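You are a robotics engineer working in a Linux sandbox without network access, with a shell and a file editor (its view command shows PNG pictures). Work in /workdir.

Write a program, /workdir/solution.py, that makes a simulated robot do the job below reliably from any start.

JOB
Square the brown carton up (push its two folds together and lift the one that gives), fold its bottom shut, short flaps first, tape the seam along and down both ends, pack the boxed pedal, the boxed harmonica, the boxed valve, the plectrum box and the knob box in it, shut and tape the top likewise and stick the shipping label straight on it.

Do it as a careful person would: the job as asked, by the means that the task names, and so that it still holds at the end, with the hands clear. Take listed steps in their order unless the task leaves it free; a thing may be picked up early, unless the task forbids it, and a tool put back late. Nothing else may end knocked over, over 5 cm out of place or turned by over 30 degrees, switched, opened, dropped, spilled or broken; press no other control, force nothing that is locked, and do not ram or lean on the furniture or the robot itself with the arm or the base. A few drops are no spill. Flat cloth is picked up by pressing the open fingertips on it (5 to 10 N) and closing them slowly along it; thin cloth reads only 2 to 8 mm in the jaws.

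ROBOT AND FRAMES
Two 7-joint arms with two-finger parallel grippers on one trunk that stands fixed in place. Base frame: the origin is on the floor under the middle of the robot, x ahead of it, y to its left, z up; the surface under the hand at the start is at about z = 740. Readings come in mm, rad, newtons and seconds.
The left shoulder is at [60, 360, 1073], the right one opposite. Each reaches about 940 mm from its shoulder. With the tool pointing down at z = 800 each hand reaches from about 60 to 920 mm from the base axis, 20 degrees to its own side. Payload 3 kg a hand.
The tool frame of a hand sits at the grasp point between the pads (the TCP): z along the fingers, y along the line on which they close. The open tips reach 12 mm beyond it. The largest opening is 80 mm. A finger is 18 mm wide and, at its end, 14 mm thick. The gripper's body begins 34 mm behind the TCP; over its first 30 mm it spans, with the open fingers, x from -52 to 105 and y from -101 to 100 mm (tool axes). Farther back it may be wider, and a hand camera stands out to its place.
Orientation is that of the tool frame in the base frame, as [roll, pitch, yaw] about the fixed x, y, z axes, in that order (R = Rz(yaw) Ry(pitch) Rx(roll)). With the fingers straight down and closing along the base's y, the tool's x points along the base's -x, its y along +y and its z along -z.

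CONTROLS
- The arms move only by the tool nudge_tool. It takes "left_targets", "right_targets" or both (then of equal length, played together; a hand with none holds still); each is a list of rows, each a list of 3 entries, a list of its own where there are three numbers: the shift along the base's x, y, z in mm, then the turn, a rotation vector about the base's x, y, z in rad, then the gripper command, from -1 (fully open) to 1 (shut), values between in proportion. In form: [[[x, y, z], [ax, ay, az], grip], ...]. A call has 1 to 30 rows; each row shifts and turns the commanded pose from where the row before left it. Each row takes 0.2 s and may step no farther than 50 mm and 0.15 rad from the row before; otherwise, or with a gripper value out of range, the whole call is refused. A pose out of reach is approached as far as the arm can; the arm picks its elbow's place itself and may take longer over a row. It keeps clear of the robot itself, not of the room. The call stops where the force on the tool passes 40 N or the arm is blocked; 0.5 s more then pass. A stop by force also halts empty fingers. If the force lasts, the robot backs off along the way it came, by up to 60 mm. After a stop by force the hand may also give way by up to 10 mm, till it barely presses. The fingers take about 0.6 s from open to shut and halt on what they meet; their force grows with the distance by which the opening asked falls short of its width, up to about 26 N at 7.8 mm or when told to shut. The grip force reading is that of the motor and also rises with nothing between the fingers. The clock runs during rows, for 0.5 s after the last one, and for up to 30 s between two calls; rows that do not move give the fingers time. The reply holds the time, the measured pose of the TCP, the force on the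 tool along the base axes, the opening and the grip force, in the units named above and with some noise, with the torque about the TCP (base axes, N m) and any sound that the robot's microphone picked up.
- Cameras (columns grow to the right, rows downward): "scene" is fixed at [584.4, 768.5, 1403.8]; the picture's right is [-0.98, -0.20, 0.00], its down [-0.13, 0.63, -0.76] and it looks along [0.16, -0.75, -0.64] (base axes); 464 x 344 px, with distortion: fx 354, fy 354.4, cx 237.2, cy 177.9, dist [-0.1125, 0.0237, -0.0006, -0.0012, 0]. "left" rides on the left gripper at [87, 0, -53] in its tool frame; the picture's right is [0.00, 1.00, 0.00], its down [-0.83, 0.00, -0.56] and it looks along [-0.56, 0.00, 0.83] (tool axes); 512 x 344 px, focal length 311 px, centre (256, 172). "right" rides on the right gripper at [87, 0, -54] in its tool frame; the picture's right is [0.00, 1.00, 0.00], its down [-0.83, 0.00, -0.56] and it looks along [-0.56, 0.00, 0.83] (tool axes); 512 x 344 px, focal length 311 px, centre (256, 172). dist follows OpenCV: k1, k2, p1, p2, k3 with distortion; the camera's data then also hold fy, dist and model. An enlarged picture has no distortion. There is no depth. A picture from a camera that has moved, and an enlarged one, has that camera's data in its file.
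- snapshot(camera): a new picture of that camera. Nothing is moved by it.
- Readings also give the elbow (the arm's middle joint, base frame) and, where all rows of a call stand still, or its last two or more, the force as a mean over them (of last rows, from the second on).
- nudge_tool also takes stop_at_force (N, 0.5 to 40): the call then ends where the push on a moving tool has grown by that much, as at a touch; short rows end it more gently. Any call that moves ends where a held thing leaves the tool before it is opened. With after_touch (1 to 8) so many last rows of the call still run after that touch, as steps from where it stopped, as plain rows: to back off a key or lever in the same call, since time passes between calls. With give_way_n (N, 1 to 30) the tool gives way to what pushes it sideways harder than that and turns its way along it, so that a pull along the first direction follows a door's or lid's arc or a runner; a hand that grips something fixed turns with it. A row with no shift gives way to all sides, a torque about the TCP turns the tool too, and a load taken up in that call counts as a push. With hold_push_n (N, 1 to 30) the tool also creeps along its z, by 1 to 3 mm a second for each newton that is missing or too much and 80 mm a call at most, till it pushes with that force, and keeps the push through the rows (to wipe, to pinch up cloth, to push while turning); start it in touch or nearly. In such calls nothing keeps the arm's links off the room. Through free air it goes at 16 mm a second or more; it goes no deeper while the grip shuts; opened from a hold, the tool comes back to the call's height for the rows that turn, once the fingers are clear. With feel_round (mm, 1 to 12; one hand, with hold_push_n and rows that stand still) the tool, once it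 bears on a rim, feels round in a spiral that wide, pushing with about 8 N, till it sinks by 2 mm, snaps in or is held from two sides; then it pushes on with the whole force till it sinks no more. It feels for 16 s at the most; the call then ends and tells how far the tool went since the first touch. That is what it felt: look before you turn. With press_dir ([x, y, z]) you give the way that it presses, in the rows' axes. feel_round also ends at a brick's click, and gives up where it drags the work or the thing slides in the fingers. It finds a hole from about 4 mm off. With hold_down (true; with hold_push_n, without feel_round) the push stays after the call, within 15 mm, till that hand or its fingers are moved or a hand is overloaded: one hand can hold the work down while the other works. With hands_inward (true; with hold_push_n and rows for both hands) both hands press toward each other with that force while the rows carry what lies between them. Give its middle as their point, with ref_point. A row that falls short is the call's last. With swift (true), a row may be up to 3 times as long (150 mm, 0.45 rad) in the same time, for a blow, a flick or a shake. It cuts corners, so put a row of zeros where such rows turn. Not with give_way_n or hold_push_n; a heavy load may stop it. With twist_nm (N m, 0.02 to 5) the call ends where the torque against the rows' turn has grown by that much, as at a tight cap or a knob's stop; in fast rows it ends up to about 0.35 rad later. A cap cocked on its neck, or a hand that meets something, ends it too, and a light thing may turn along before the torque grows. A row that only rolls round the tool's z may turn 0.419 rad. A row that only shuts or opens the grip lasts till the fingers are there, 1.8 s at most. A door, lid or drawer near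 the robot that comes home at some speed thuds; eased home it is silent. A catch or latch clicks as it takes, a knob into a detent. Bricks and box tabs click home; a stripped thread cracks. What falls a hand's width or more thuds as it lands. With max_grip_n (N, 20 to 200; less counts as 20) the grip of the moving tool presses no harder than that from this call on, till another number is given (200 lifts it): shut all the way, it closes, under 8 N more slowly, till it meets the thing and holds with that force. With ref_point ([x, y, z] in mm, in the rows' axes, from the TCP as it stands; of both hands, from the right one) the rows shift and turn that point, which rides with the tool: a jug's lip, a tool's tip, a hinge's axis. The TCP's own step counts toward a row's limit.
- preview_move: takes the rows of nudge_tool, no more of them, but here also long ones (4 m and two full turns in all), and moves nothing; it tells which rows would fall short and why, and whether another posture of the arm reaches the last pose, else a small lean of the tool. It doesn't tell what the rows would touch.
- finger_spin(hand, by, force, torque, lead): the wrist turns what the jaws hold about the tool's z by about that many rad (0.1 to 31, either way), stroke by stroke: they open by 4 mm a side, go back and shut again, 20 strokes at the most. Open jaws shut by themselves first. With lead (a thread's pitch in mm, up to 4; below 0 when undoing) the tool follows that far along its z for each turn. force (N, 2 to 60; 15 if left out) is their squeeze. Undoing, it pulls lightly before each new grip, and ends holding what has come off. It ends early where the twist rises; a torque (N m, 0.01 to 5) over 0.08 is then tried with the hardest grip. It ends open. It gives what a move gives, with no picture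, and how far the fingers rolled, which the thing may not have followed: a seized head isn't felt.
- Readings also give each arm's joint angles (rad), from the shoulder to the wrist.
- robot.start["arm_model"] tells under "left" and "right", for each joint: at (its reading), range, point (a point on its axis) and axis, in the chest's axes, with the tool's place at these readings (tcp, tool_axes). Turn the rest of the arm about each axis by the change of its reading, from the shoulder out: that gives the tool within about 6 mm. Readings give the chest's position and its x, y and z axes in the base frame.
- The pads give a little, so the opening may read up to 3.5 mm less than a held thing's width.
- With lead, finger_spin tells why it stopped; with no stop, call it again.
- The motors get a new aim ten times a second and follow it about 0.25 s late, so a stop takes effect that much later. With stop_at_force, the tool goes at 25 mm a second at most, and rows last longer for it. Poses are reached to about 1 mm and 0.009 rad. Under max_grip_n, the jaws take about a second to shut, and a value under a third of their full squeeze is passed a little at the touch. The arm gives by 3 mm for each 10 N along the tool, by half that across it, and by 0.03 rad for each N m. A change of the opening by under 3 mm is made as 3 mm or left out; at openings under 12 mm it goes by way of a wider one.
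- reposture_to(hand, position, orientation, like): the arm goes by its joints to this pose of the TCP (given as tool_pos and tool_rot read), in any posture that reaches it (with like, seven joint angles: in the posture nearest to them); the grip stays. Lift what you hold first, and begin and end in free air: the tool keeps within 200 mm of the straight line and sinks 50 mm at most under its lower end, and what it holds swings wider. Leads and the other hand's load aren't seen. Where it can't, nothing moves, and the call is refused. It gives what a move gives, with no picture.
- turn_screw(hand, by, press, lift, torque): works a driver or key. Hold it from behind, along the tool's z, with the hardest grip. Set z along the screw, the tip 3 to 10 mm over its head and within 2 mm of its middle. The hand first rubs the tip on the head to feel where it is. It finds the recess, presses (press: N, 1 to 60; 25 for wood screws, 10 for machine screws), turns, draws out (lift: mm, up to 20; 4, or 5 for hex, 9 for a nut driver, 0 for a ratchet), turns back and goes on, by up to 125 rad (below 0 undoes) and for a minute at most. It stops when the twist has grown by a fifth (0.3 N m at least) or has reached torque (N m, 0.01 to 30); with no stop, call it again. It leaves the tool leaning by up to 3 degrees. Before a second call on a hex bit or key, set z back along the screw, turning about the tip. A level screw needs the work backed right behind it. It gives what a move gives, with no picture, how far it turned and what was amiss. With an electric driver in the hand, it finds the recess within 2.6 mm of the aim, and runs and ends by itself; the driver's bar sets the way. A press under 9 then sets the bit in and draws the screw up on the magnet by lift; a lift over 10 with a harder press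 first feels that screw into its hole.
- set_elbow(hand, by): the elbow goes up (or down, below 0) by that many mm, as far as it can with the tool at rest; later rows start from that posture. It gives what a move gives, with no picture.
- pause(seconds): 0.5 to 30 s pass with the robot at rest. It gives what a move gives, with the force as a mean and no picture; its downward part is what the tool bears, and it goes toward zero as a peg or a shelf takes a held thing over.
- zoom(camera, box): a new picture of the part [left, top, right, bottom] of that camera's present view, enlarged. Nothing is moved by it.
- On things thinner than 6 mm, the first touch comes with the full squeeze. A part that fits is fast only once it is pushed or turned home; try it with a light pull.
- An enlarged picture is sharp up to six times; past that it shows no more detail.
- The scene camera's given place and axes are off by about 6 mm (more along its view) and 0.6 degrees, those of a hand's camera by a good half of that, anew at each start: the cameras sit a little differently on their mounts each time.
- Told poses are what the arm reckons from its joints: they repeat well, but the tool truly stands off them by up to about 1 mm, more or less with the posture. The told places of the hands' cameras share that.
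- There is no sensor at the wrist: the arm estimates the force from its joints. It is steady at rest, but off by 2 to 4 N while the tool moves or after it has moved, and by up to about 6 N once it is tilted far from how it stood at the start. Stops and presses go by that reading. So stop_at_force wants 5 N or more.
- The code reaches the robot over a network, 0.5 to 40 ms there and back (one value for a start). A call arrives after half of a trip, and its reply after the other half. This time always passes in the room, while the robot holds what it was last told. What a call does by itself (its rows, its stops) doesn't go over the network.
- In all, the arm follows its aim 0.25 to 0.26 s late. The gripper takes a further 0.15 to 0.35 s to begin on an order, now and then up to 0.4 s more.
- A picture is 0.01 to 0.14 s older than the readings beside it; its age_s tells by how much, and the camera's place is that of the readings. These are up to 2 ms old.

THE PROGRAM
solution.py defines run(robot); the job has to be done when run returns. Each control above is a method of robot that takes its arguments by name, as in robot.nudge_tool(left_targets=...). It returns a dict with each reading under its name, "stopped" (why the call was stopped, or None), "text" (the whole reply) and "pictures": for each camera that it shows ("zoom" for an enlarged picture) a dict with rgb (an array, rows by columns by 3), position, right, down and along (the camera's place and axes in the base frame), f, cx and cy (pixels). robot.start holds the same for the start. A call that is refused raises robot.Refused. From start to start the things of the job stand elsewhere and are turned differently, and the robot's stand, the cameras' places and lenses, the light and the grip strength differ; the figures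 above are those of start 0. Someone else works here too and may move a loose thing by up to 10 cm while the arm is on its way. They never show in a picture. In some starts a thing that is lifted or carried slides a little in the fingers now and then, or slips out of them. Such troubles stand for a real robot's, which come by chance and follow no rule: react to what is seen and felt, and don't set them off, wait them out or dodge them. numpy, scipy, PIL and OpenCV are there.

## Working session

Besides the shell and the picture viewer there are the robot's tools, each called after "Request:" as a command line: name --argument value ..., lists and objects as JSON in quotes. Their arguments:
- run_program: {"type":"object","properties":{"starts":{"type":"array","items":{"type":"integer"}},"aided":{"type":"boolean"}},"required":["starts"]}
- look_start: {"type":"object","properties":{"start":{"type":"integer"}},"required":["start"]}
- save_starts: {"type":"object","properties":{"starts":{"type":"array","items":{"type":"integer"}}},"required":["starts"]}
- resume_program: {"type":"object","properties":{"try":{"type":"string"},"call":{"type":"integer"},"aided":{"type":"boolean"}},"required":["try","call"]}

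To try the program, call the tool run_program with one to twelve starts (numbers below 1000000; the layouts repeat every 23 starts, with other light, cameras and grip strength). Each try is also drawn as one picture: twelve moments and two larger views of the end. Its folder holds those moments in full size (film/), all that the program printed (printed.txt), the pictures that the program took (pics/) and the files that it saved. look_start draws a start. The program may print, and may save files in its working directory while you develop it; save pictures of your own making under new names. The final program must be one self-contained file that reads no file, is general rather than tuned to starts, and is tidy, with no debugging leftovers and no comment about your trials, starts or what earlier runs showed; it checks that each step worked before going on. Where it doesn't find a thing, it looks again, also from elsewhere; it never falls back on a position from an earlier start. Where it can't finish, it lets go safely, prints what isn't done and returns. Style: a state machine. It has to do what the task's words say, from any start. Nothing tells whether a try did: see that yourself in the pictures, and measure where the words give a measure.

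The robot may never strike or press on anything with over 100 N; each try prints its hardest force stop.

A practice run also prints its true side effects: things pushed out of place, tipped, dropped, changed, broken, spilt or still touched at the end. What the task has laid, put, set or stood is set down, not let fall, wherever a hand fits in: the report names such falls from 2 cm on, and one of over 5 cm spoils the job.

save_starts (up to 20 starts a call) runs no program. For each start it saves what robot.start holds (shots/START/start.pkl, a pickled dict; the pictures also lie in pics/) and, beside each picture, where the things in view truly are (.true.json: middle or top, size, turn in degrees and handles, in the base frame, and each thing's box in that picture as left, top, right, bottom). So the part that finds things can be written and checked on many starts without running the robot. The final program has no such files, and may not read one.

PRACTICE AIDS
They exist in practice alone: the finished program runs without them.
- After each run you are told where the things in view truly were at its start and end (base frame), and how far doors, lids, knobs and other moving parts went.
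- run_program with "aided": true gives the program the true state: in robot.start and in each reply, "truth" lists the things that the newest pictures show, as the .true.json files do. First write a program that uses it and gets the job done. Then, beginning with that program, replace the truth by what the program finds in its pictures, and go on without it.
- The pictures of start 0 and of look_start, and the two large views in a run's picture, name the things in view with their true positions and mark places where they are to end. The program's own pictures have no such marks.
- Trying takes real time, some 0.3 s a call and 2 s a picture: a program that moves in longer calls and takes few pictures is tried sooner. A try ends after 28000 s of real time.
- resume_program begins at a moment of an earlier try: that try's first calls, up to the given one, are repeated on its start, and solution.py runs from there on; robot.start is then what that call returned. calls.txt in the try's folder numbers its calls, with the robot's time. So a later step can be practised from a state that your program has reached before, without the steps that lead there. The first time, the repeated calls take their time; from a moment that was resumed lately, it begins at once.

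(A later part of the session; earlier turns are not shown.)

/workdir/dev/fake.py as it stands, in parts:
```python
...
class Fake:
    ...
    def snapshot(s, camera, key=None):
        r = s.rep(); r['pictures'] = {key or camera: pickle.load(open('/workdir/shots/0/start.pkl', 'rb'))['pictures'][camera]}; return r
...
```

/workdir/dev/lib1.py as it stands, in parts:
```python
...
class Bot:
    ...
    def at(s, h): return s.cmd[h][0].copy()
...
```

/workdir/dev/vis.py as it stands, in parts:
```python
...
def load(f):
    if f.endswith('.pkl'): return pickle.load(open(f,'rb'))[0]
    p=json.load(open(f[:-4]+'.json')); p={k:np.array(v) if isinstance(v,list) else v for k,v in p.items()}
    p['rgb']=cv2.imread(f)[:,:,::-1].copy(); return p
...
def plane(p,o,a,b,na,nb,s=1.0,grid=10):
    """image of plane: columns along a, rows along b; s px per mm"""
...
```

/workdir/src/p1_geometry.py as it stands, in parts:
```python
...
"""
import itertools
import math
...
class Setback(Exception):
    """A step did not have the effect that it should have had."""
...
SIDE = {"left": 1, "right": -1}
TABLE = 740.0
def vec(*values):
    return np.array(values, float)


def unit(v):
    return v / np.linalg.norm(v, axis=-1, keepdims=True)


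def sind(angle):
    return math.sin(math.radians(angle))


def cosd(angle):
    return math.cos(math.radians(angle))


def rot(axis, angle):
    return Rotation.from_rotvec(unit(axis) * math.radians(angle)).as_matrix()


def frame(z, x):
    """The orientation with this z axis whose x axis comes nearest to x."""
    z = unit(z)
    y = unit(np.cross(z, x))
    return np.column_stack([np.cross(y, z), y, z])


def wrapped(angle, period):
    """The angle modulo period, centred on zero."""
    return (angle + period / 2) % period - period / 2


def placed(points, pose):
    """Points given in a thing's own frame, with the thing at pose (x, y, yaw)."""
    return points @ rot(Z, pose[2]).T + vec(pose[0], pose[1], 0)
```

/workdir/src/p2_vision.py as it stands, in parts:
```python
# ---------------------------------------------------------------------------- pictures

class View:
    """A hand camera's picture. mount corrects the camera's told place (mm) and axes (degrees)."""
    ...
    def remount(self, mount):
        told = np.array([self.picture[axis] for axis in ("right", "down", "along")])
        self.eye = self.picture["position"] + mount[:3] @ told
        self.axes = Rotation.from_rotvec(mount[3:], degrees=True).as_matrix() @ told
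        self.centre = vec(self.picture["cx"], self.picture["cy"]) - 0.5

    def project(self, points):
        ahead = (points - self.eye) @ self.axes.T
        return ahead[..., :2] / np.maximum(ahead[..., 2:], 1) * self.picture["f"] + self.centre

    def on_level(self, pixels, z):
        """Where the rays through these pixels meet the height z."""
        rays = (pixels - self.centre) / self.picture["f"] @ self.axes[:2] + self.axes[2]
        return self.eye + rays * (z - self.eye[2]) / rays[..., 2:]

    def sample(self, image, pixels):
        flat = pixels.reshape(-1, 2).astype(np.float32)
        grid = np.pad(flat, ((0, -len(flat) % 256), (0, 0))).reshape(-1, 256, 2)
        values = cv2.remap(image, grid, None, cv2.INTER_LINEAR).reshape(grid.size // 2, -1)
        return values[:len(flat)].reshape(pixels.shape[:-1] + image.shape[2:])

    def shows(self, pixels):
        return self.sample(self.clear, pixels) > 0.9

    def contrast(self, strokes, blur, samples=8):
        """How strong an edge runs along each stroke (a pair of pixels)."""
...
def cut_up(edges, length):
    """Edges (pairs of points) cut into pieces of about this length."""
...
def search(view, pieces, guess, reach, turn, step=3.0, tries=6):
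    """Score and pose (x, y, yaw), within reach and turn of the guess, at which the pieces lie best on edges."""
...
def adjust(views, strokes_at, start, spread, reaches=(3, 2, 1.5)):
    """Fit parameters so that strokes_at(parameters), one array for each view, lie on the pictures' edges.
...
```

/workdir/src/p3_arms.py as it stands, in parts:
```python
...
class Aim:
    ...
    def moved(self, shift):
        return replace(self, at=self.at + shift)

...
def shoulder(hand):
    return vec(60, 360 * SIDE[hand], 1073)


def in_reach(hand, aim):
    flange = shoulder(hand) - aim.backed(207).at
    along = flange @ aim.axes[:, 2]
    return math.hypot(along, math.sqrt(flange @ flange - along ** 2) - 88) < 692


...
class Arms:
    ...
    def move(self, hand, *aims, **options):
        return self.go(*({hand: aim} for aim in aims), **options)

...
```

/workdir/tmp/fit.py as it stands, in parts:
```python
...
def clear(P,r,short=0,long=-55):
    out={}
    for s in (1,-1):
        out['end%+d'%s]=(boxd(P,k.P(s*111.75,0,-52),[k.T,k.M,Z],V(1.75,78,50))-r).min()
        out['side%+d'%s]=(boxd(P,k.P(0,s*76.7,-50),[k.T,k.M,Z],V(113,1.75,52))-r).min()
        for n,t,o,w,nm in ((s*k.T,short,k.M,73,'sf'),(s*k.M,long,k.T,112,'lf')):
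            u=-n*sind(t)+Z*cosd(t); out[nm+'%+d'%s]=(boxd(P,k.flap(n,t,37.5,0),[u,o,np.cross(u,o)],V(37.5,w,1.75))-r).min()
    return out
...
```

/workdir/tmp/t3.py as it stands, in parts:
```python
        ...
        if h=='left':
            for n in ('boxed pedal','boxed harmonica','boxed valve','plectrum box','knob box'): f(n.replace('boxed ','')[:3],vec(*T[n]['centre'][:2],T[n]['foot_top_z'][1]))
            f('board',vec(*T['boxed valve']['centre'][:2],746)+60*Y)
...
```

```bash
cd /workdir && cat > src/p4_things.py <<'EOF'
# ---------------------------------------------------------------------------- the things of the job

def rectangle(half_x, half_y, z, length):
    corners = [(half_x, half_y, z), (-half_x, half_y, z), (-half_x, -half_y, z), (half_x, -half_y, z)]
    return cut_up(zip(corners, corners[1:] + corners[:1]), length)


def circle(x, y, z, radius, count):
    points = [(x + radius * cosd(angle), y + radius * sind(angle), z) for angle in np.linspace(0, 360, count + 1)]
    return np.array(list(zip(points, points[1:])))


def flat_outline(length):
    """Edges and slots of the flat carton about its middle; its folds lie to the left and right."""
    def point(x, y):
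        return x, y, np.interp(y, (35, 185), (752.5, 747.3))

    edges = [(point(-47, 185.3), point(47, 185.3)), (point(-50, -185.7), point(50, -185.7))]
    for sign in (1, -1):
        for hinge, tip, right, left in ((50.5, 126.7, -182.4, 32.8), (47, 122.8, 37.2, 182)):
            edges.append((point(sign * tip, right), point(sign * tip, left)))
            edges += [(point(sign * (hinge + 4), y), point(sign * (tip - 2), y)) for y in (right, left)]
    return cut_up(edges, length)


# The tape gun lies on its side; its frame has the roll's hub in the origin and the roller ahead.
GUN_OUTLINE = np.vstack([circle(0, 0, 794, 36.5, 16), circle(0, 0, 794, 54.8, 20),
                         cut_up([((-182, y, 781), (-70, y, 781)) for y in (-16, -37.5)], 20),
                         [((-187.5, -20, 781), (-187.5, -34, 781))]])
GUN_GRIP = vec(-77, -26.7, 770)
GUN_SLANT = 17.4                        # of the fingers on the handle, so that its tail rests on the hand
ROLLER = vec(-175.5, -33.3, 55.7)       # middle of the gun's roller, in the frame of the tool that holds it
LABEL_LEVEL = 815.0
CORNERS = np.array(list(itertools.product((-0.5, 0.5), repeat=3)))

# Logarithms of red / green and green / blue, less those of the carton.
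COLOURS = {"card": (0.03, 0.05), "pale": (-0.2, -0.28), "red": (0.72, -0.19), "teal": (-0.72, -0.3),
           "yellow": (-0.03, 0.85), "orange": (0.36, 0.6), "blue": (-0.52, -0.78)}


@dataclass(frozen=True)
class Goods:
    name: str
    size: tuple
    colour: str


GOODS = PEDAL, HARMONICA, VALVE, KNOBS, PLECTRUMS = (
    Goods("boxed pedal", (100, 50, 36), "teal"), Goods("boxed harmonica", (105, 30, 22), "red"),
    Goods("boxed valve", (72, 26, 26), "yellow"), Goods("knob box", (42, 40, 24), "blue"),
    Goods("plectrum box", (42, 36, 20), "orange"))


@dataclass(frozen=True)
class Block:
    centre: np.ndarray
    axes: np.ndarray
    size: tuple

    def corners(self):
        return self.centre + CORNERS * self.size @ self.axes.T

    def pieces(self):
        return self.centre + block_outline(self.size) @ self.axes.T

    def top(self):
        return self.corners()[:, 2].max()

    def hides(self, points, eye):
        start, ray = (points - self.centre) @ self.axes, (eye - points) @ self.axes + 1e-9
        half = vec(*self.size) / 2 - 0.3
        enter, leave = np.sort([(-half - start) / ray, (half - start) / ray], axis=0)
        return np.maximum(enter.max(1), 0) < np.minimum(leave.min(1), 1)


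@functools.cache
def block_outline(size):
    edges = [(a * size, b * size) for a, b in itertools.combinations(CORNERS, 2) if np.sum(a != b) == 1]
    return cut_up([(a + (b - a) * 0.04, b + (a - b) * 0.04) for a, b in edges if math.dist(a, b) > 10], max(size) / 4)


def in_sight(pieces, blocks, eye):
    return ~np.any([block.hides(pieces.mean(1), eye) for block in blocks], axis=0)


@dataclass(frozen=True)
class Carton:
    """The opened carton. Its stance is "lying" (open toward the robot), "bottom up" or "upright".

    flaps are the angles of the near, far, left and right upper flap: 0 upright, 90 shut, below 0 spread.
    skew is what the corners lack of a right angle.
    """
    x: float
    y: float
    yaw: float
    stance: str
    flaps: tuple = (0, 0, 0, 0)
    skew: float = 0

    @property
    def near(self):
        return rot(Z, self.yaw) @ -X

    @property
    def left(self):
        return rot(Z, self.yaw) @ Y

    @property
    def rim(self):
        return TABLE + (103 if self.stance == "upright" else 177)

    def point(self, near, left, up):
        """A point given from the middle of the rim."""
        return vec(self.x, self.y, self.rim + up) + near * self.near + left * self.left

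    def on_flap(self, outward, angle, radius, proud):
        """The point radius from the hinge of the flap on the outward side and proud of its middle plane."""
        half, height = (111.75, -4) if abs(outward @ self.near) > 0.7 else (76.7, 0)
        return (self.point(0, 0, height) + outward * (half - radius * sind(angle) + proud * cosd(angle))
                + Z * (radius * cosd(angle) + proud * sind(angle)))

    def blocks(self):
        """The four upper flaps, the walls and the lower flaps."""
        axes, middle = rot(Z, self.yaw), self.point(0, 0, -50.5)
        if self.stance == "lying":
            axes, middle[2] = axes @ np.column_stack([-Y, Z, -X]), TABLE + 1.75 + 76.75 * cosd(self.skew)
        across, up = axes @ vec(sind(self.skew), cosd(self.skew), 0), axes[:, 2]
        sides = [(sign * 111.75 * axes[:, 0], across, 150, 47) for sign in (-1, 1)]
        sides += [(sign * 76.75 * across, axes[:, 0], 220, 50.5) for sign in (1, -1)]
        upper, walls, lower = [], [], []
        for (offset, along, width, half), angle in zip(sides, self.flaps):
            outward = unit(offset - along * (offset @ along))
            walls.append(Block(middle + offset, np.column_stack([along, up, outward]), (width, 2 * half, 3.5)))
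            for flaps, end, fold in ((upper, up, angle), (lower, -up, 90 if self.stance == "upright" else 0)):
                away = end * cosd(fold) - outward * sind(fold)
                flaps.append(Block(middle + offset + half * end + 38.3 * away,
                                   np.column_stack([along, away, np.cross(along, away)]), (width - 6, 75, 3.5)))
        return upper + walls + lower


# ---------------------------------------------------------------------------- finding them

def camera_aim(hand, target, distance, tilt, bearing, turn):
    """The aim that puts the camera at distance from target, tilted from above toward bearing.

    A bearing of 0 is the robot's side and 90 its left; turn is that of the hand about the vertical.
    """
    mounted = np.column_stack([Y, vec(-0.826, 0, -0.5636), vec(-0.5636, 0, 0.826)])
    homeward = unit((shoulder(hand) - target) * vec(1, 1, 0))
    for give in np.arange(0, 1.5, 0.03):
        back = unit(vec(-cosd(bearing) * sind(tilt), sind(bearing) * sind(tilt), cosd(tilt)) + give * homeward)
        camera = frame(-back, x=np.cross(rot(Z, turn) @ X, -back))
        axes = Rotation.from_matrix(camera @ mounted.T).as_matrix()
        aim = Aim(target + distance * back - axes @ vec(87, 0, -53.5), axes, 80)
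        if in_reach(hand, aim):
            break
    return aim


def hull_of(pixels):
    return cv2.convexHull(pixels.astype(np.float32))


def overlap(hull, pixels):
    """Shared area of a hull and that of the pixels, as a share of the area that they cover."""
    other = hull_of(pixels)
    shared = cv2.intersectConvexConvex(hull, other)[0]
    return shared / (cv2.contourArea(hull) + cv2.contourArea(other) - shared)


class Eyes:
    """Finds the things of the job with the hands' cameras."""

    def __init__(self, arms):
        self.arms = arms
        self.mount = {hand: np.zeros(6) for hand in SIDE}
        self.brown = {}

    def snap(self, hand):
        self.arms.move(hand, Aim(), wait=2)
        return View(self.arms.robot.snapshot(camera=hand)["pictures"][hand], self.mount[hand])

    def look(self, hand, target, distance, tilt, bearing, turn):
        aim, now = camera_aim(hand, target, distance, tilt, bearing, turn), self.arms.aim[hand]
        rise = aim.at[2] - now.at[2]
        corner = Aim(now.at + rise * Z) if rise > 0 else aim.moved(-rise * Z)
        self.arms.move(hand, *([corner] if min(aim.at[2], now.at[2]) < 1030 else []), aim)
        return self.snap(hand)

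    def fit(self, views, pieces, pose):
        """Pose (x, y, yaw) and support of an outline that lies about at pose."""
        return adjust(views, lambda trial: [view.project(placed(pieces, trial)) for view in views], pose, vec(4, 4, 2))

    def patches(self, hand, view, colour):
        """Hulls of the patches of one colour."""
        tint = cv2.GaussianBlur(view.channels, (0, 0), 0.8)[..., 1:] / 2 - self.brown[hand]
        nearest = np.linalg.norm(tint[:, :, None] - vec(*COLOURS.values()), axis=-1).argmin(-1)
        mask = ((nearest == list(COLOURS).index(colour)) & (view.channels[..., 0] > 3.2)).astype(np.uint8)
        mask = cv2.morphologyEx(mask, cv2.MORPH_OPEN, np.ones((2, 2), np.uint8), anchor=(0, 0)) & mask
        count, labels = cv2.connectedComponents(cv2.dilate(mask, np.ones((3, 3), np.uint8)))
        found = [np.argwhere((labels == label) & (mask > 0))[:, ::-1] for label in range(1, count)]
        return [hull_of(pixels) for pixels in found if len(pixels) > 60]

    def flat(self, guess):
        """Pose of the flat carton, looked for around the guess and then to either side of it."""
        for aside in (0, 150, -150):
            view = self.look("left", vec(guess[0], guess[1] + aside, TABLE), 470, 8, 0, -180)
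            _, pose = search(view, flat_outline(70), vec(guess[0], guess[1] + aside, 0), 140, 35, 5, 12)
            pose, support = self.fit([view], flat_outline(35), pose)
            if support > 0.5:
                return pose, view
        raise Setback("the flat carton is not to be seen")

    def calibrate(self, hand, flat):
        """Learn how a camera sits, and how it sees brown, from three sides of the flat carton."""
        side, middle, pieces = SIDE[hand], vec(flat[0], flat[1], 750), flat_outline(35)
        self.mount[hand] = np.zeros(6)
        views = [self.look(hand, middle - 25 * X, 380, 0, 0, -180 * side),
                 self.look(hand, middle, 420, 25, 70 * side, -90 * side),
                 self.look(hand, middle, 380, 32, 0, 0)]
        corners, seen = rectangle(110, 170, 750, 400)[:, 0], []
        for view in views:
            pose = search(view, pieces, flat, 15, 2)[1]

            def strokes(mount):
                view.remount(mount)
                return [view.project(placed(pieces, pose))]

            mount, support = adjust([view], strokes, np.zeros(6), vec(4, 4, 6, 0.4, 0.4, 0.4), (4, 3, 2, 1.5))
            if support < 0.6:
                raise Setback(f"the {hand} camera does not see the flat carton where it was")
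            view.remount(mount)
            seen.append(view.project(placed(corners, pose)))

        def misses(values):
            for view in views:
                view.remount(values[3:])
            pixels = [view.project(placed(corners, values[:3])) for view in views]
            return np.r_[np.ravel(np.subtract(pixels, seen)), values[3:6] / 4, values[6:] / 0.25]

        values = least_squares(misses, np.r_[flat, np.zeros(6)]).x
        if np.abs(misses(values)).max() > 4:
            raise Setback("the flat carton moved between two pictures")
        self.mount[hand] = values[3:]
        spots = placed(vec(*itertools.product(range(-40, 41, 5), range(-120, 121, 5), [750])), flat)
        self.brown[hand] = np.median(views[0].sample(views[0].channels, views[0].project(spots)), axis=0)[1:] / 2
        return values[:3]

    def table_edge(self, view, flat):
        """How far ahead the table's front edge is."""
        view.remount(self.mount["left"])
        line = cut_up([((0, -160, TABLE), (0, 160, TABLE))], 30)
        x, y, yaw = search(view, line, vec(flat[0] - 200, flat[1], 0), 90, 4, 4)[1]
        return x - (flat[1] - y) * math.tan(math.radians(yaw))

    def board(self, flat):
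        """Pose of the board with the goods, to the left of the flat carton."""
        outline = np.vstack([rectangle(155, 85, 749, 50), rectangle(151, 81, 749, 50)])
        for bearing in (0, 90, -60):
            guess = vec(flat[0] + 25, flat[1] + 320, 0)
            view = self.look("left", vec(*guess[:2], TABLE), 430, 14, bearing, -90)
            pose, support = self.fit([view], outline, search(view, outline, guess, 110, 20, 4, 12)[1])
            if support > 0.4:
                return pose
        raise Setback("the goods board is not to be seen")

    def gun(self, guess):
        """Pose of the tape gun, which has to lie on its side."""
        for aside, distance in ((0, 330), (0, 480), (180, 480), (-120, 480)):
            view = self.look("right", vec(guess[0] - 40, guess[1] + aside, 780), distance, 12, 0, 90)
            for hull in self.patches("right", view, "red"):
                spots = view.on_level(hull[:, 0], 794)[:, :2].astype(np.float32)
                (x, y), radius = cv2.minEnclosingCircle(spots)
                if 28 < radius < 48 and cv2.contourArea(spots) > 2.2 * radius ** 2:
                    pose, support = self.fit([view], GUN_OUTLINE, search(view, GUN_OUTLINE, vec(x, y, 0), 6, 180)[1])
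                    if support > 0.6:
                        return vec(pose[0], pose[1], wrapped(pose[2], 360))
        raise Setback("the tape gun is not to be seen lying on the table")

    def label(self, guess, distance):
        """Pose of the label on its feeder; its free end points back along its x."""
        outline = rectangle(57, 38, LABEL_LEVEL, 25)
        for further, bearing in ((0, 40), (100, 0), (200, 80)):
            view = self.look("right", vec(*guess[:2], LABEL_LEVEL), distance + further, 18, bearing, 90)
            rough = search(view, outline, vec(guess[0], guess[1], 0), 140, 50, 4, 12)[1]
            pose, support = self.fit([view], outline, rough)
            if support > 0.6:
                return pose
        raise Setback("the label is not to be seen on its feeder")

    def carton(self, guess):
        """The opened carton, with the angles of its flaps and corners."""
        middle = vec(guess.x, guess.y, 830 if guess.stance == "lying" else guess.rim - 20)
        for distance, bearing, reach, turn in ((380, 40, 21, 6), (450, 10, 120, 30), (450, 70, 120, 90)):
            views = [self.look("left", middle, distance, 10, 90, -90),
                     self.look("left", middle, distance, 45, bearing, -bearing)]
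            carton, support = fit_carton(views, guess, reach, turn)
            if support > 0.5:
                return carton
        raise Setback("the carton is not to be seen as it should stand")

    def goods(self, item, places):
        """The block that an item fills; it is looked for at each of the places in turn."""
        for place, tilt in itertools.chain(zip(places, itertools.repeat(18)), zip(places, itertools.repeat(50))):
            first = self.look("left", place, 330, tilt, 0, -90)
            for hull in self.likely(first, item, place):
                spot = first.on_level(hull[:, 0].mean(0), place[2])
                second = self.look("left", spot, 230 if spot[2] < 775 else 260, 18, 90, -90)
                for other in self.likely(second, item, spot):
                    block = fit_goods([first, second], [hull, other], item)
                    if block:
                        return block
        raise Setback(f"the {item.name} is not to be seen")

    def likely(self, view, item, place):
        """Up to two patches that have an item's colour and about its size, the nearest to the place first."""
        found = []
        for hull in self.patches("left", view, item.colour):
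            spots = view.on_level(hull[:, 0], place[2]).astype(np.float32)
            if 0.3 < cv2.contourArea(spots[:, :2].copy()) / (item.size[0] * item.size[1]) < 3.5:
                found.append((math.dist(spots.mean(0), place), hull))
        return [hull for _, hull in sorted(found, key=lambda entry: entry[0])[:2]]

    def tape_cover(self, carton):
        """The shares of the seam, and of the way down the near and the far end, that show tape."""
        def share(view, spots):
            blue = view.sample(cv2.blur(view.channels[..., 2], (3, 3)) / 2, view.project(
                spots[:, None] + vec(-55, -12, 12, 55)[:, None] * carton.left))
            return float(np.mean(blue[:, 1:3].min(1) - blue[:, ::3].mean(1) > 0.12))

        above = self.look("left", carton.point(40, 0, 0), 330, 40, 0, 0)
        beyond = self.look("left", carton.point(-113, 0, -25), 260, 62, 125, -125)
        return (share(above, np.linspace(carton.point(-108, 0, 2), carton.point(108, 0, 2), 36)),
                share(above, np.linspace(carton.point(113.5, 0, -6), carton.point(113.5, 0, -50), 12)),
                share(beyond, np.linspace(carton.point(-113.5, 0, -6), carton.point(-113.5, 0, -50), 12)))


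def fit_carton(views, guess, reach, turn):
    """The carton as two pictures show it, and the support for that."""
    def visible(view, carton, parts=slice(None)):
        blocks = carton.blocks()
        pieces = np.vstack([block.pieces() for block in blocks[parts]])
        return pieces, in_sight(pieces, blocks, view.eye)

    def evidence(carton, parts=slice(None)):
        total = 0
        for view in views:
            pieces, sight = visible(view, carton, parts)
            strokes = view.project(pieces)
            sight &= view.shows(strokes).all(-1)
            total += np.log((view.contrast(strokes, 1.2) + 0.008) / 0.03)[sight].sum()
        return total

    def with_flap(carton, index, angle):
        return replace(carton, flaps=carton.flaps[:index] + (angle,) + carton.flaps[index + 1:])

    def slid(carton, view, reach, turn):
        pieces, sight = visible(view, carton)
        pieces = placed(pieces[sight] - vec(carton.x, carton.y, 0), (0, 0, -carton.yaw))
        x, y, yaw = search(view, pieces[::1 if reach < 30 else 2], vec(carton.x, carton.y, carton.yaw), reach, turn,
                           3 if reach < 30 else 6)[1]
        return replace(carton, x=x, y=y, yaw=yaw)

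    def bent(carton):
        if carton.stance == "lying":
            return max((replace(carton, skew=skew) for skew in range(-12, 40, 2)), key=evidence)
        for index in (2, 3, 0, 1):
            carton = max((with_flap(carton, index, angle) for angle in np.arange(-75, 100, 2.5)),
                         key=lambda trial: evidence(trial, slice(index, index + 1)))
        return carton

    carton = max((bent(slid(guess, view, reach, turn)) for view in views), key=evidence)
    carton = bent(slid(carton, views[0], 6, 2))
    sights = [visible(view, carton)[1] for view in views]

    def carton_at(values):
        return Carton(*values[:3], carton.stance, tuple(values[3:7]), values[7])

    def strokes(values):
        pieces = np.vstack([block.pieces() for block in carton_at(values).blocks()])
        return [view.project(pieces[sight]) for view, sight in zip(views, sights)]

    values, support = adjust(views, strokes, vec(carton.x, carton.y, carton.yaw, *carton.flaps, carton.skew),
                             vec(3, 3, 1, 3, 3, 3, 3, 2), (2, 1.5))
    return carton_at(values), support


def fit_goods(views, hulls, item):
    """The block that a patch in each of two pictures shows, or None where the two disagree."""
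    across = []
    for view, hull in zip(views, hulls):
        moments = cv2.moments(hull)
        ray = unit(view.on_level(vec(moments["m10"], moments["m01"]) / moments["m00"], TABLE) - view.eye)
        across.append(np.eye(3) - np.outer(ray, ray))
    centre = np.linalg.solve(sum(across), sum(part @ view.eye for part, view in zip(across, views)))

    def match(block):
        return min(overlap(hull, view.project(block.corners())) for view, hull in zip(views, hulls))

    long, wide, high = item.size
    block = max((Block(centre, rot(Z, yaw), size) for yaw in range(0, 180, 3)
                 for size in ((long, wide, high), (long, high, wide), (wide, high, long))), key=match)
    sights = [in_sight(block.pieces(), [block], view.eye) for view in views]

    def block_at(values):
        return Block(values[:3], Rotation.from_rotvec(values[3:], degrees=True).as_matrix() @ block.axes, block.size)

    def strokes(values):
        return [view.project(block_at(values).pieces()[sight]) for view, sight in zip(views, sights)]

    values, support = adjust(views, strokes, np.r_[centre, 0, 0, 0], vec(3, 3, 4, 2, 2, 3), (5, 3, 2))
    return block_at(values) if support > 0.4 and match(block_at(values)) > 0.6 else None


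EOF
sed -i 's/^import itertools/import functools\nimport itertools/' src/p1_geometry.py
cat > tmp/t5.py <<'EOF'
import pickle, glob, time, sys
for f in ('p1_geometry','p2_vision','p3_arms','p4_things'): exec(open(f'src/{f}.py').read())
np.set_printoptions(precision=1, suppress=True, linewidth=200)
class E(Eyes):
    def look(s, hand, *a):
        s.d = pickle.load(open(f'{r}/{s.q.pop(0)}.pkl','rb')); s.T.update({t['name']:t for t in s.d['truth']}); return View(s.d['pic'], s.mount[hand])
for r in sorted(glob.glob('runs/058*')):
    e=E(None); e.T={}; e.q=['left_wide']; t0=time.time(); flat,wide=e.flat(vec(700,-20)); c=e.T['brown carton']; T=vec(*placed(vec(0,-75,0),(*c['centre'][:2],c['yaw']+90))[:2],c['yaw']+90)
    out=[r[-7:],flat-T]
    for h in SIDE: e.q=[h+'_c180',h+'_c90',h+'_c0']; out+=[e.calibrate(h,flat)-T,e.mount[h]]
    out+=['edge %.0f'%e.table_edge(wide,flat)]
    e.q=['left_side']; b=e.board(flat); g=e.T['goods board']; out+=['board',b-vec(*g['centre'][:2],wrapped(g['yaw']+90,180))]
    for n in ('right_side','gun'):
        e.q=[n]; p=e.gun(vec(0,0)); g=e.T['red tape gun']; out+=['gun',p-vec(*placed(vec(35,11,0),(*g['centre'][:2],g['yaw']))[:2],g['yaw'])]
    g=e.T['shipping label']
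    for n in ('right_side','label'): e.q=[n]; out+=['label',e.label(vec(*g['centre'][:2])+40,200)-vec(*g['centre'][:2],g['yaw']+90)]
    print(*out,'%.0fs'%(time.time()-t0)); out=[]
    for it,n in zip(GOODS,('pedal','pedal','valve','knob','valve')):
        e.q=['left_side',n]; g=e.T[it.name]
        try: b=e.goods(it,[vec(*g['centre'])+20*X]); out+=[it.name[-5:],b.centre-g['centre'],b.size==it.size or b.size,'%.1f'%wrapped(math.degrees(math.atan2(b.axes[1,0],b.axes[0,0]))-g['yaw'],180),'%.1f'%math.degrees(math.acos(b.axes[2,2]))]
        except IndexError: out+=[it.name,'FAIL']
    print('   ',*out)
EOF
python tmp/t5.py
```

```text
_start0 [ 2.1  3.8 -0.2] [ 1.3  0.8 -0.1] [ 2.9  0.6 -1.8  0.  -0.   0.1] [ 0.9 -0.1  0.1] [-3.6 -3.2  6.7 -0.2  0.1  0. ] edge 562 board [ 2.6  0.7 -0.2] gun [ 1.4 -1.6 -0.2] gun [ 1.3 -1.6  0.2] label [ 0.6 -0.6  0. ] label [ 1.  -0.9  0.1] 7s
    pedal [ 7.5  1.  -3.1] (100, 36, 50) -0.5 7.6 onica [1.1 1.4 6.2] (105, 22, 30) -0.2 2.0 valve [ 3.   0.8 -8.7] True -1.4 8.0 b box [ 1.2  0.6 -3.4] True 0.7 2.1 m box [ 0.6  3.3 -1.1] True -1.6 15.2
start12 [ 0.7 -3.4  0.3] [ 0.6 -0.9  0.1] [-0.8 -0.5  2.9  0.   0.1  0. ] [-0.9  0.2  0.2] [-0.8 -1.8  6.7 -0.  -0.1 -0. ] edge 511 board [ 2.1 -1.1  0.4] gun [-0.9 -0.4  0.2] gun [-0.3 -0.3  0.3] label [-1.3  0.3  0.3] label [-2.   0.7  0.3] 7s
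    pedal [ 3.3  0.2 -5.4] (100, 36, 50) -0.1 3.6 onica [ 1.  -0.   6.3] (105, 22, 30) 0.2 3.1 valve [ 2.8  0.1 -4.3] True -0.5 8.6 b box [ 1.7 -1.7 -3.3] True 1.1 3.4 m box [-0.1  0.2 -2.2] True -0.8 9.3
_start3 [1.6 1.4 0.6] [0.9 0.3 0.6] [-0.2 -0.5  2.5  0.  -0.1 -0. ] [1.3 0.9 0.5] [-0.5  3.1  1.6  0.  -0.1 -0. ] edge 511 board [ 0.3 -0.5  0.4] gun [ 0.7 -0.4  0.3] gun [ 0.4 -1.   0.8] label [0.1 0.5 0.1] label [-0.6 -0.4  0.1] 7s
    pedal [ 9.5 -1.1 -7. ] (100, 36, 50) -0.1 12.5 onica [-0.  -0.9  3.9] (105, 22, 30) 0.2 2.7 valve [ 1.4 -0.4 -3.3] True 1.1 6.4 b box [ 1.4 -1.5 -4. ] True 0.9 4.7 m box [ 0.   1.3 -1.7] True -0.8 15.5Traceback (most recent call last):
  File "/workdir/tmp/t5.py", line 16, in <module>
    for n in ('right_side','label'): e.q=[n]; out+=['label',e.label(vec(*g['centre'][:2])+40,200)-vec(*g['centre'][:2],g['yaw']+90)]
                                                            ~~~~~~~^^^^^^^^^^^^^^^^^^^^^^^^^^^^^^
  File "<string>", line 284, in label
  File "/workdir/tmp/t5.py", line 6, in look
    s.d = pickle.load(open(f'{r}/{s.q.pop(0)}.pkl','rb')); s.T.update({t['name']:t for t in s.d['truth']}); return View(s.d['pic'], s.mount[hand])
                                  ~~~~~~~^^^
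IndexError: pop from empty list
```

```bash
cd /workdir && python - <<'EOF'
s=open('src/p4_things.py').read()
a=s.index('def fit_goods(')
s=s[:a]+'''def fit_goods(views, hulls, item, place):
    """The block that a patch in each of two pictures shows, or None where the two disagree."""
    ways = vec(*((cosd(angle), sind(angle)) for angle in range(0, 360, 10))).T
    extents = [(hull[:, 0] @ ways).max(0) for hull in hulls]
    spots = views[-1].on_level(hulls[-1][:, 0], place[2])[:, :2].astype(np.float32)
    (x, y), sides, yaw = cv2.minAreaRect(spots)
    yaw += 90 * (sides[0] < sides[1])

    def block_at(values, size):
        return Block(values[:3], Rotation.from_euler("xyz", values[3:], degrees=True).as_matrix(), size)

    def misses(values, size):
        corners = block_at(values, size).corners()
        return np.r_[np.ravel([(view.project(corners) @ ways).max(0) for view in views]) - np.ravel(extents),
                     values[3:5]]

    long, wide, high = item.size
    fit, size = min(((least_squares(misses, vec(x, y, place[2], 0, 0, yaw + aside), args=(size,), loss="soft_l1"), size)
                     for size in ((long, wide, high), (long, high, wide), (wide, high, long)) for aside in (0, 90)),
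                    key=lambda entry: entry[0].cost)
    if np.median(np.abs(fit.fun)) > 2.5:
        return None
    block = block_at(fit.x, size)
    sights = [in_sight(block.pieces(), [block], view.eye) for view in views]

    def strokes(values):
        return [view.project(block_at(values, size).pieces()[sight]) for view, sight in zip(views, sights)]

    values, support = adjust(views, strokes, fit.x, vec(2, 2, 2, 0.3, 0.3, 2), (3, 2))
    return block_at(values, size) if support > 0.4 else None


'''
s=s.replace("fit_goods([first, second], [hull, other], item)","fit_goods([first, second], [hull, other], item, spot)")
open('src/p4_things.py','w').write(s)
t=open('tmp/t5.py').read()
t=t.replace("for n in ('right_side','label'): e.q=[n];","for n in ('right_side','label'): e.q=[n,'label'];")
t=t.replace("for r in sorted","_fg=fit_goods\ndef fit_goods(vs,hs,it,pl):\n    b=_fg(vs,hs,it,pl)\n    for v,h in zip(vs,hs):\n        im=cv2.resize(v.picture['rgb'][:,:,::-1],None,fx=2,fy=2,interpolation=cv2.INTER_CUBIC); cv2.polylines(im,[(h*2+.5).astype(np.int32)],True,(255,255,255),1); c=(h[:,0].mean(0)*2).astype(int); im=np.pad(im,((200,200),(200,200),(0,0))); w=200 if v is vs[1] else 100; IM.append(cv2.resize(im[c[1]+200-w:c[1]+200+w,c[0]+200-w:c[0]+200+w],(150,150),interpolation=cv2.INTER_AREA))\n    return b\nIM=[]\n_ad=adjust\ndef adjust(*a):\n    v,s=_ad(*a); S.append(round(float(s),2)); return v,s\nS=[]\nfor r in sorted",1)
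t+="    print(S); S.clear()\ncv2.imwrite('tmp/a.png',np.vstack([np.hstack(IM[i:i+10]) for i in range(0,len(IM)-9,10)]))\n"
open('tmp/t5.py','w').write(t)
EOF
python tmp/t5.py | grep -v edge
```

```text
    pedal [ 1.8  0.8 -3.4] True -0.1 2.8 onica [1.7 1.1 5.8] (105, 22, 30) -0.1 5.5 valve [ 2.7  0.6 -6.3] True -0.7 6.1 b box [ 1.2  0.2 -4.3] True 0.2 3.2 m box [2.3 3.3 4.4] (36, 20, 42) -0.1 14.8
[0.93, 1.0, 0.98, 1.0, 0.94, 0.95, 1.0, 0.67, 0.78, 0.67, 0.94, 1.0, 0.77, 0.69, 0.78, 0.76, 0.54]
    pedal [ 1.6 -0.1 -1.8] True 0.6 2.3 onica [ 1.6 -0.2  6.2] (105, 22, 30) 2.4 7.5 valve [ 2.8 -0.5 -4.2] True 0.4 7.0 b box [ 1.5 -1.5 -2.9] True 0.6 2.4 m box [1.3 1.7 3. ] (36, 20, 42) 0.4 16.1
[0.83, 1.0, 1.0, 1.0, 1.0, 0.92, 0.98, 0.72, 0.71, 0.63, 1.0, 0.81, 0.8, 0.65, 0.78, 0.8, 0.52]
    pedal [ 2.  -1.  -5.7] True -0.7 4.1 onica [-0.  -1.   3.7] (105, 22, 30) -0.1 3.3 valve [ 3.1 -0.6 -8. ] True 0.0 7.6 b box [ 0.2 -1.5 -3.9] True -0.2 3.3 m box [-0.1 -1.4 -2.2] True -0.1 4.5
[0.75, 1.0, 1.0, 1.0, 0.94, 0.87, 1.0, 0.56, 0.76, 0.76, 1.0, 0.81, 0.76, 0.77, 0.5, 0.77, 0.74]Traceback (most recent call last):
  File "/workdir/tmp/t5.py", line 27, in <module>
    for n in ('right_side','label'): e.q=[n,'label']; out+=['label',e.label(vec(*g['centre'][:2])+40,200)-vec(*g['centre'][:2],g['yaw']+90)]
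                                                                    ~~~~~~~^^^^^^^^^^^^^^^^^^^^^^^^^^^^^^
  File "<string>", line 284, in label
  File "/workdir/tmp/t5.py", line 6, in look
    s.d = pickle.load(open(f'{r}/{s.q.pop(0)}.pkl','rb')); s.T.update({t['name']:t for t in s.d['truth']}); return View(s.d['pic'], s.mount[hand])
                                  ~~~~~~~^^^
IndexError: pop from empty list
```

View /workdir/tmp/a.png

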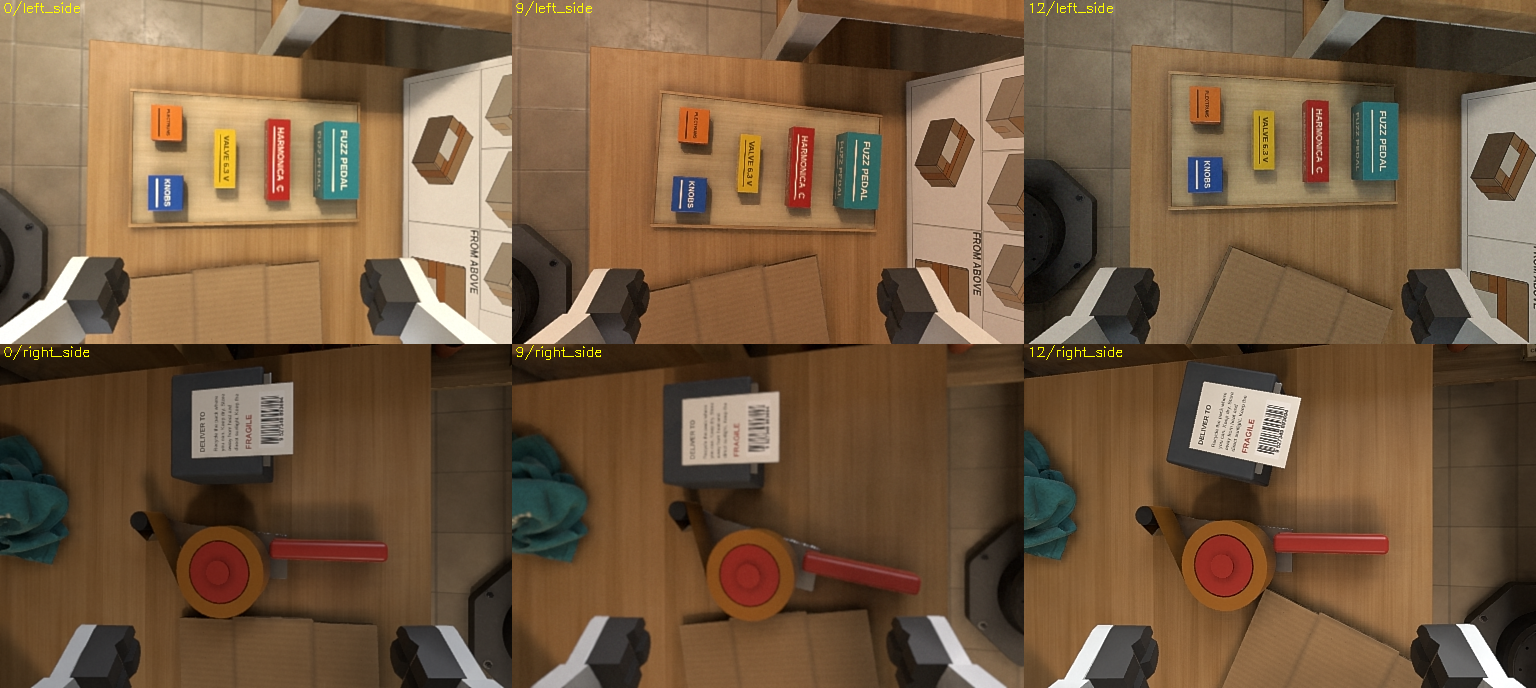

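```bash
cd /workdir && python - <<'EOF'
t=open('tmp/t5.py').read()
t=t.replace("    for n in ('right_side','label'): e.q=[n,'label']; out+=['label',e.label(vec(*g['centre'][:2])+40,200)-vec(*g['centre'][:2],g['yaw']+90)]\n",
"""    for n in ('right_side','label'):
        e.q=[n]; v=e.look('right'); o=rectangle(57,38,815,25); sc,ro=search(v,o,vec(*g['centre'][:2],0)+[40,40,0],140,50,4,12); p,su=e.fit([v],o,ro); T=vec(*g['centre'][:2],g['yaw']+90); print('label',sc,ro-T,p-T,su)
""")
t=t.replace("cv2.polylines(im,[(h*2+.5).astype(np.int32)],True,(255,255,255),1);","cv2.polylines(im,[(h*2+.5).astype(np.int32)],True,(255,255,255),1); tg=e.T[it.name]; [cv2.circle(im,tuple((p*2+.5).round().astype(int)),3,(255,0,255),-1) for p in v.project(Block(vec(*tg['centre']),rot(Z,tg['yaw']),it.size).corners())];")
t=t.replace("w=200 if v is vs[1] else 100","w=int(np.ptp(h[:,0],axis=0).max()*1.25)")
open('tmp/t5.py','w').write(t)
EOF
python tmp/t5.py | grep label
```

```text
label -1.0930366511291059 [ 1. -1.  0.] [ 0.6 -0.6  0. ] 0.9375
label -1.1313171340583374 [ 1. -1.  0.] [ 1.  -0.9  0.1] 1.0
label -1.0078386307121312 [-1.   0.   0.4] [-1.3  0.3  0.3] 1.0
label -1.257079782428677 [-2.   1.   0.4] [-2.   0.7  0.3] 0.8125
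label -1.2431388932572265 [0. 1. 0.] [0.1 0.5 0.1] 1.0
label -1.2758006537981543 [0. 0. 0.] [-0.6 -0.4  0.1] 0.8125
label -1.3028595288061589 [-1.  2.  0.] [-1.   2.5 -0.1] 0.75
label -1.3622552668607382 [0. 2. 0.] [-0.3  2.1 -0.3] 0.5
```

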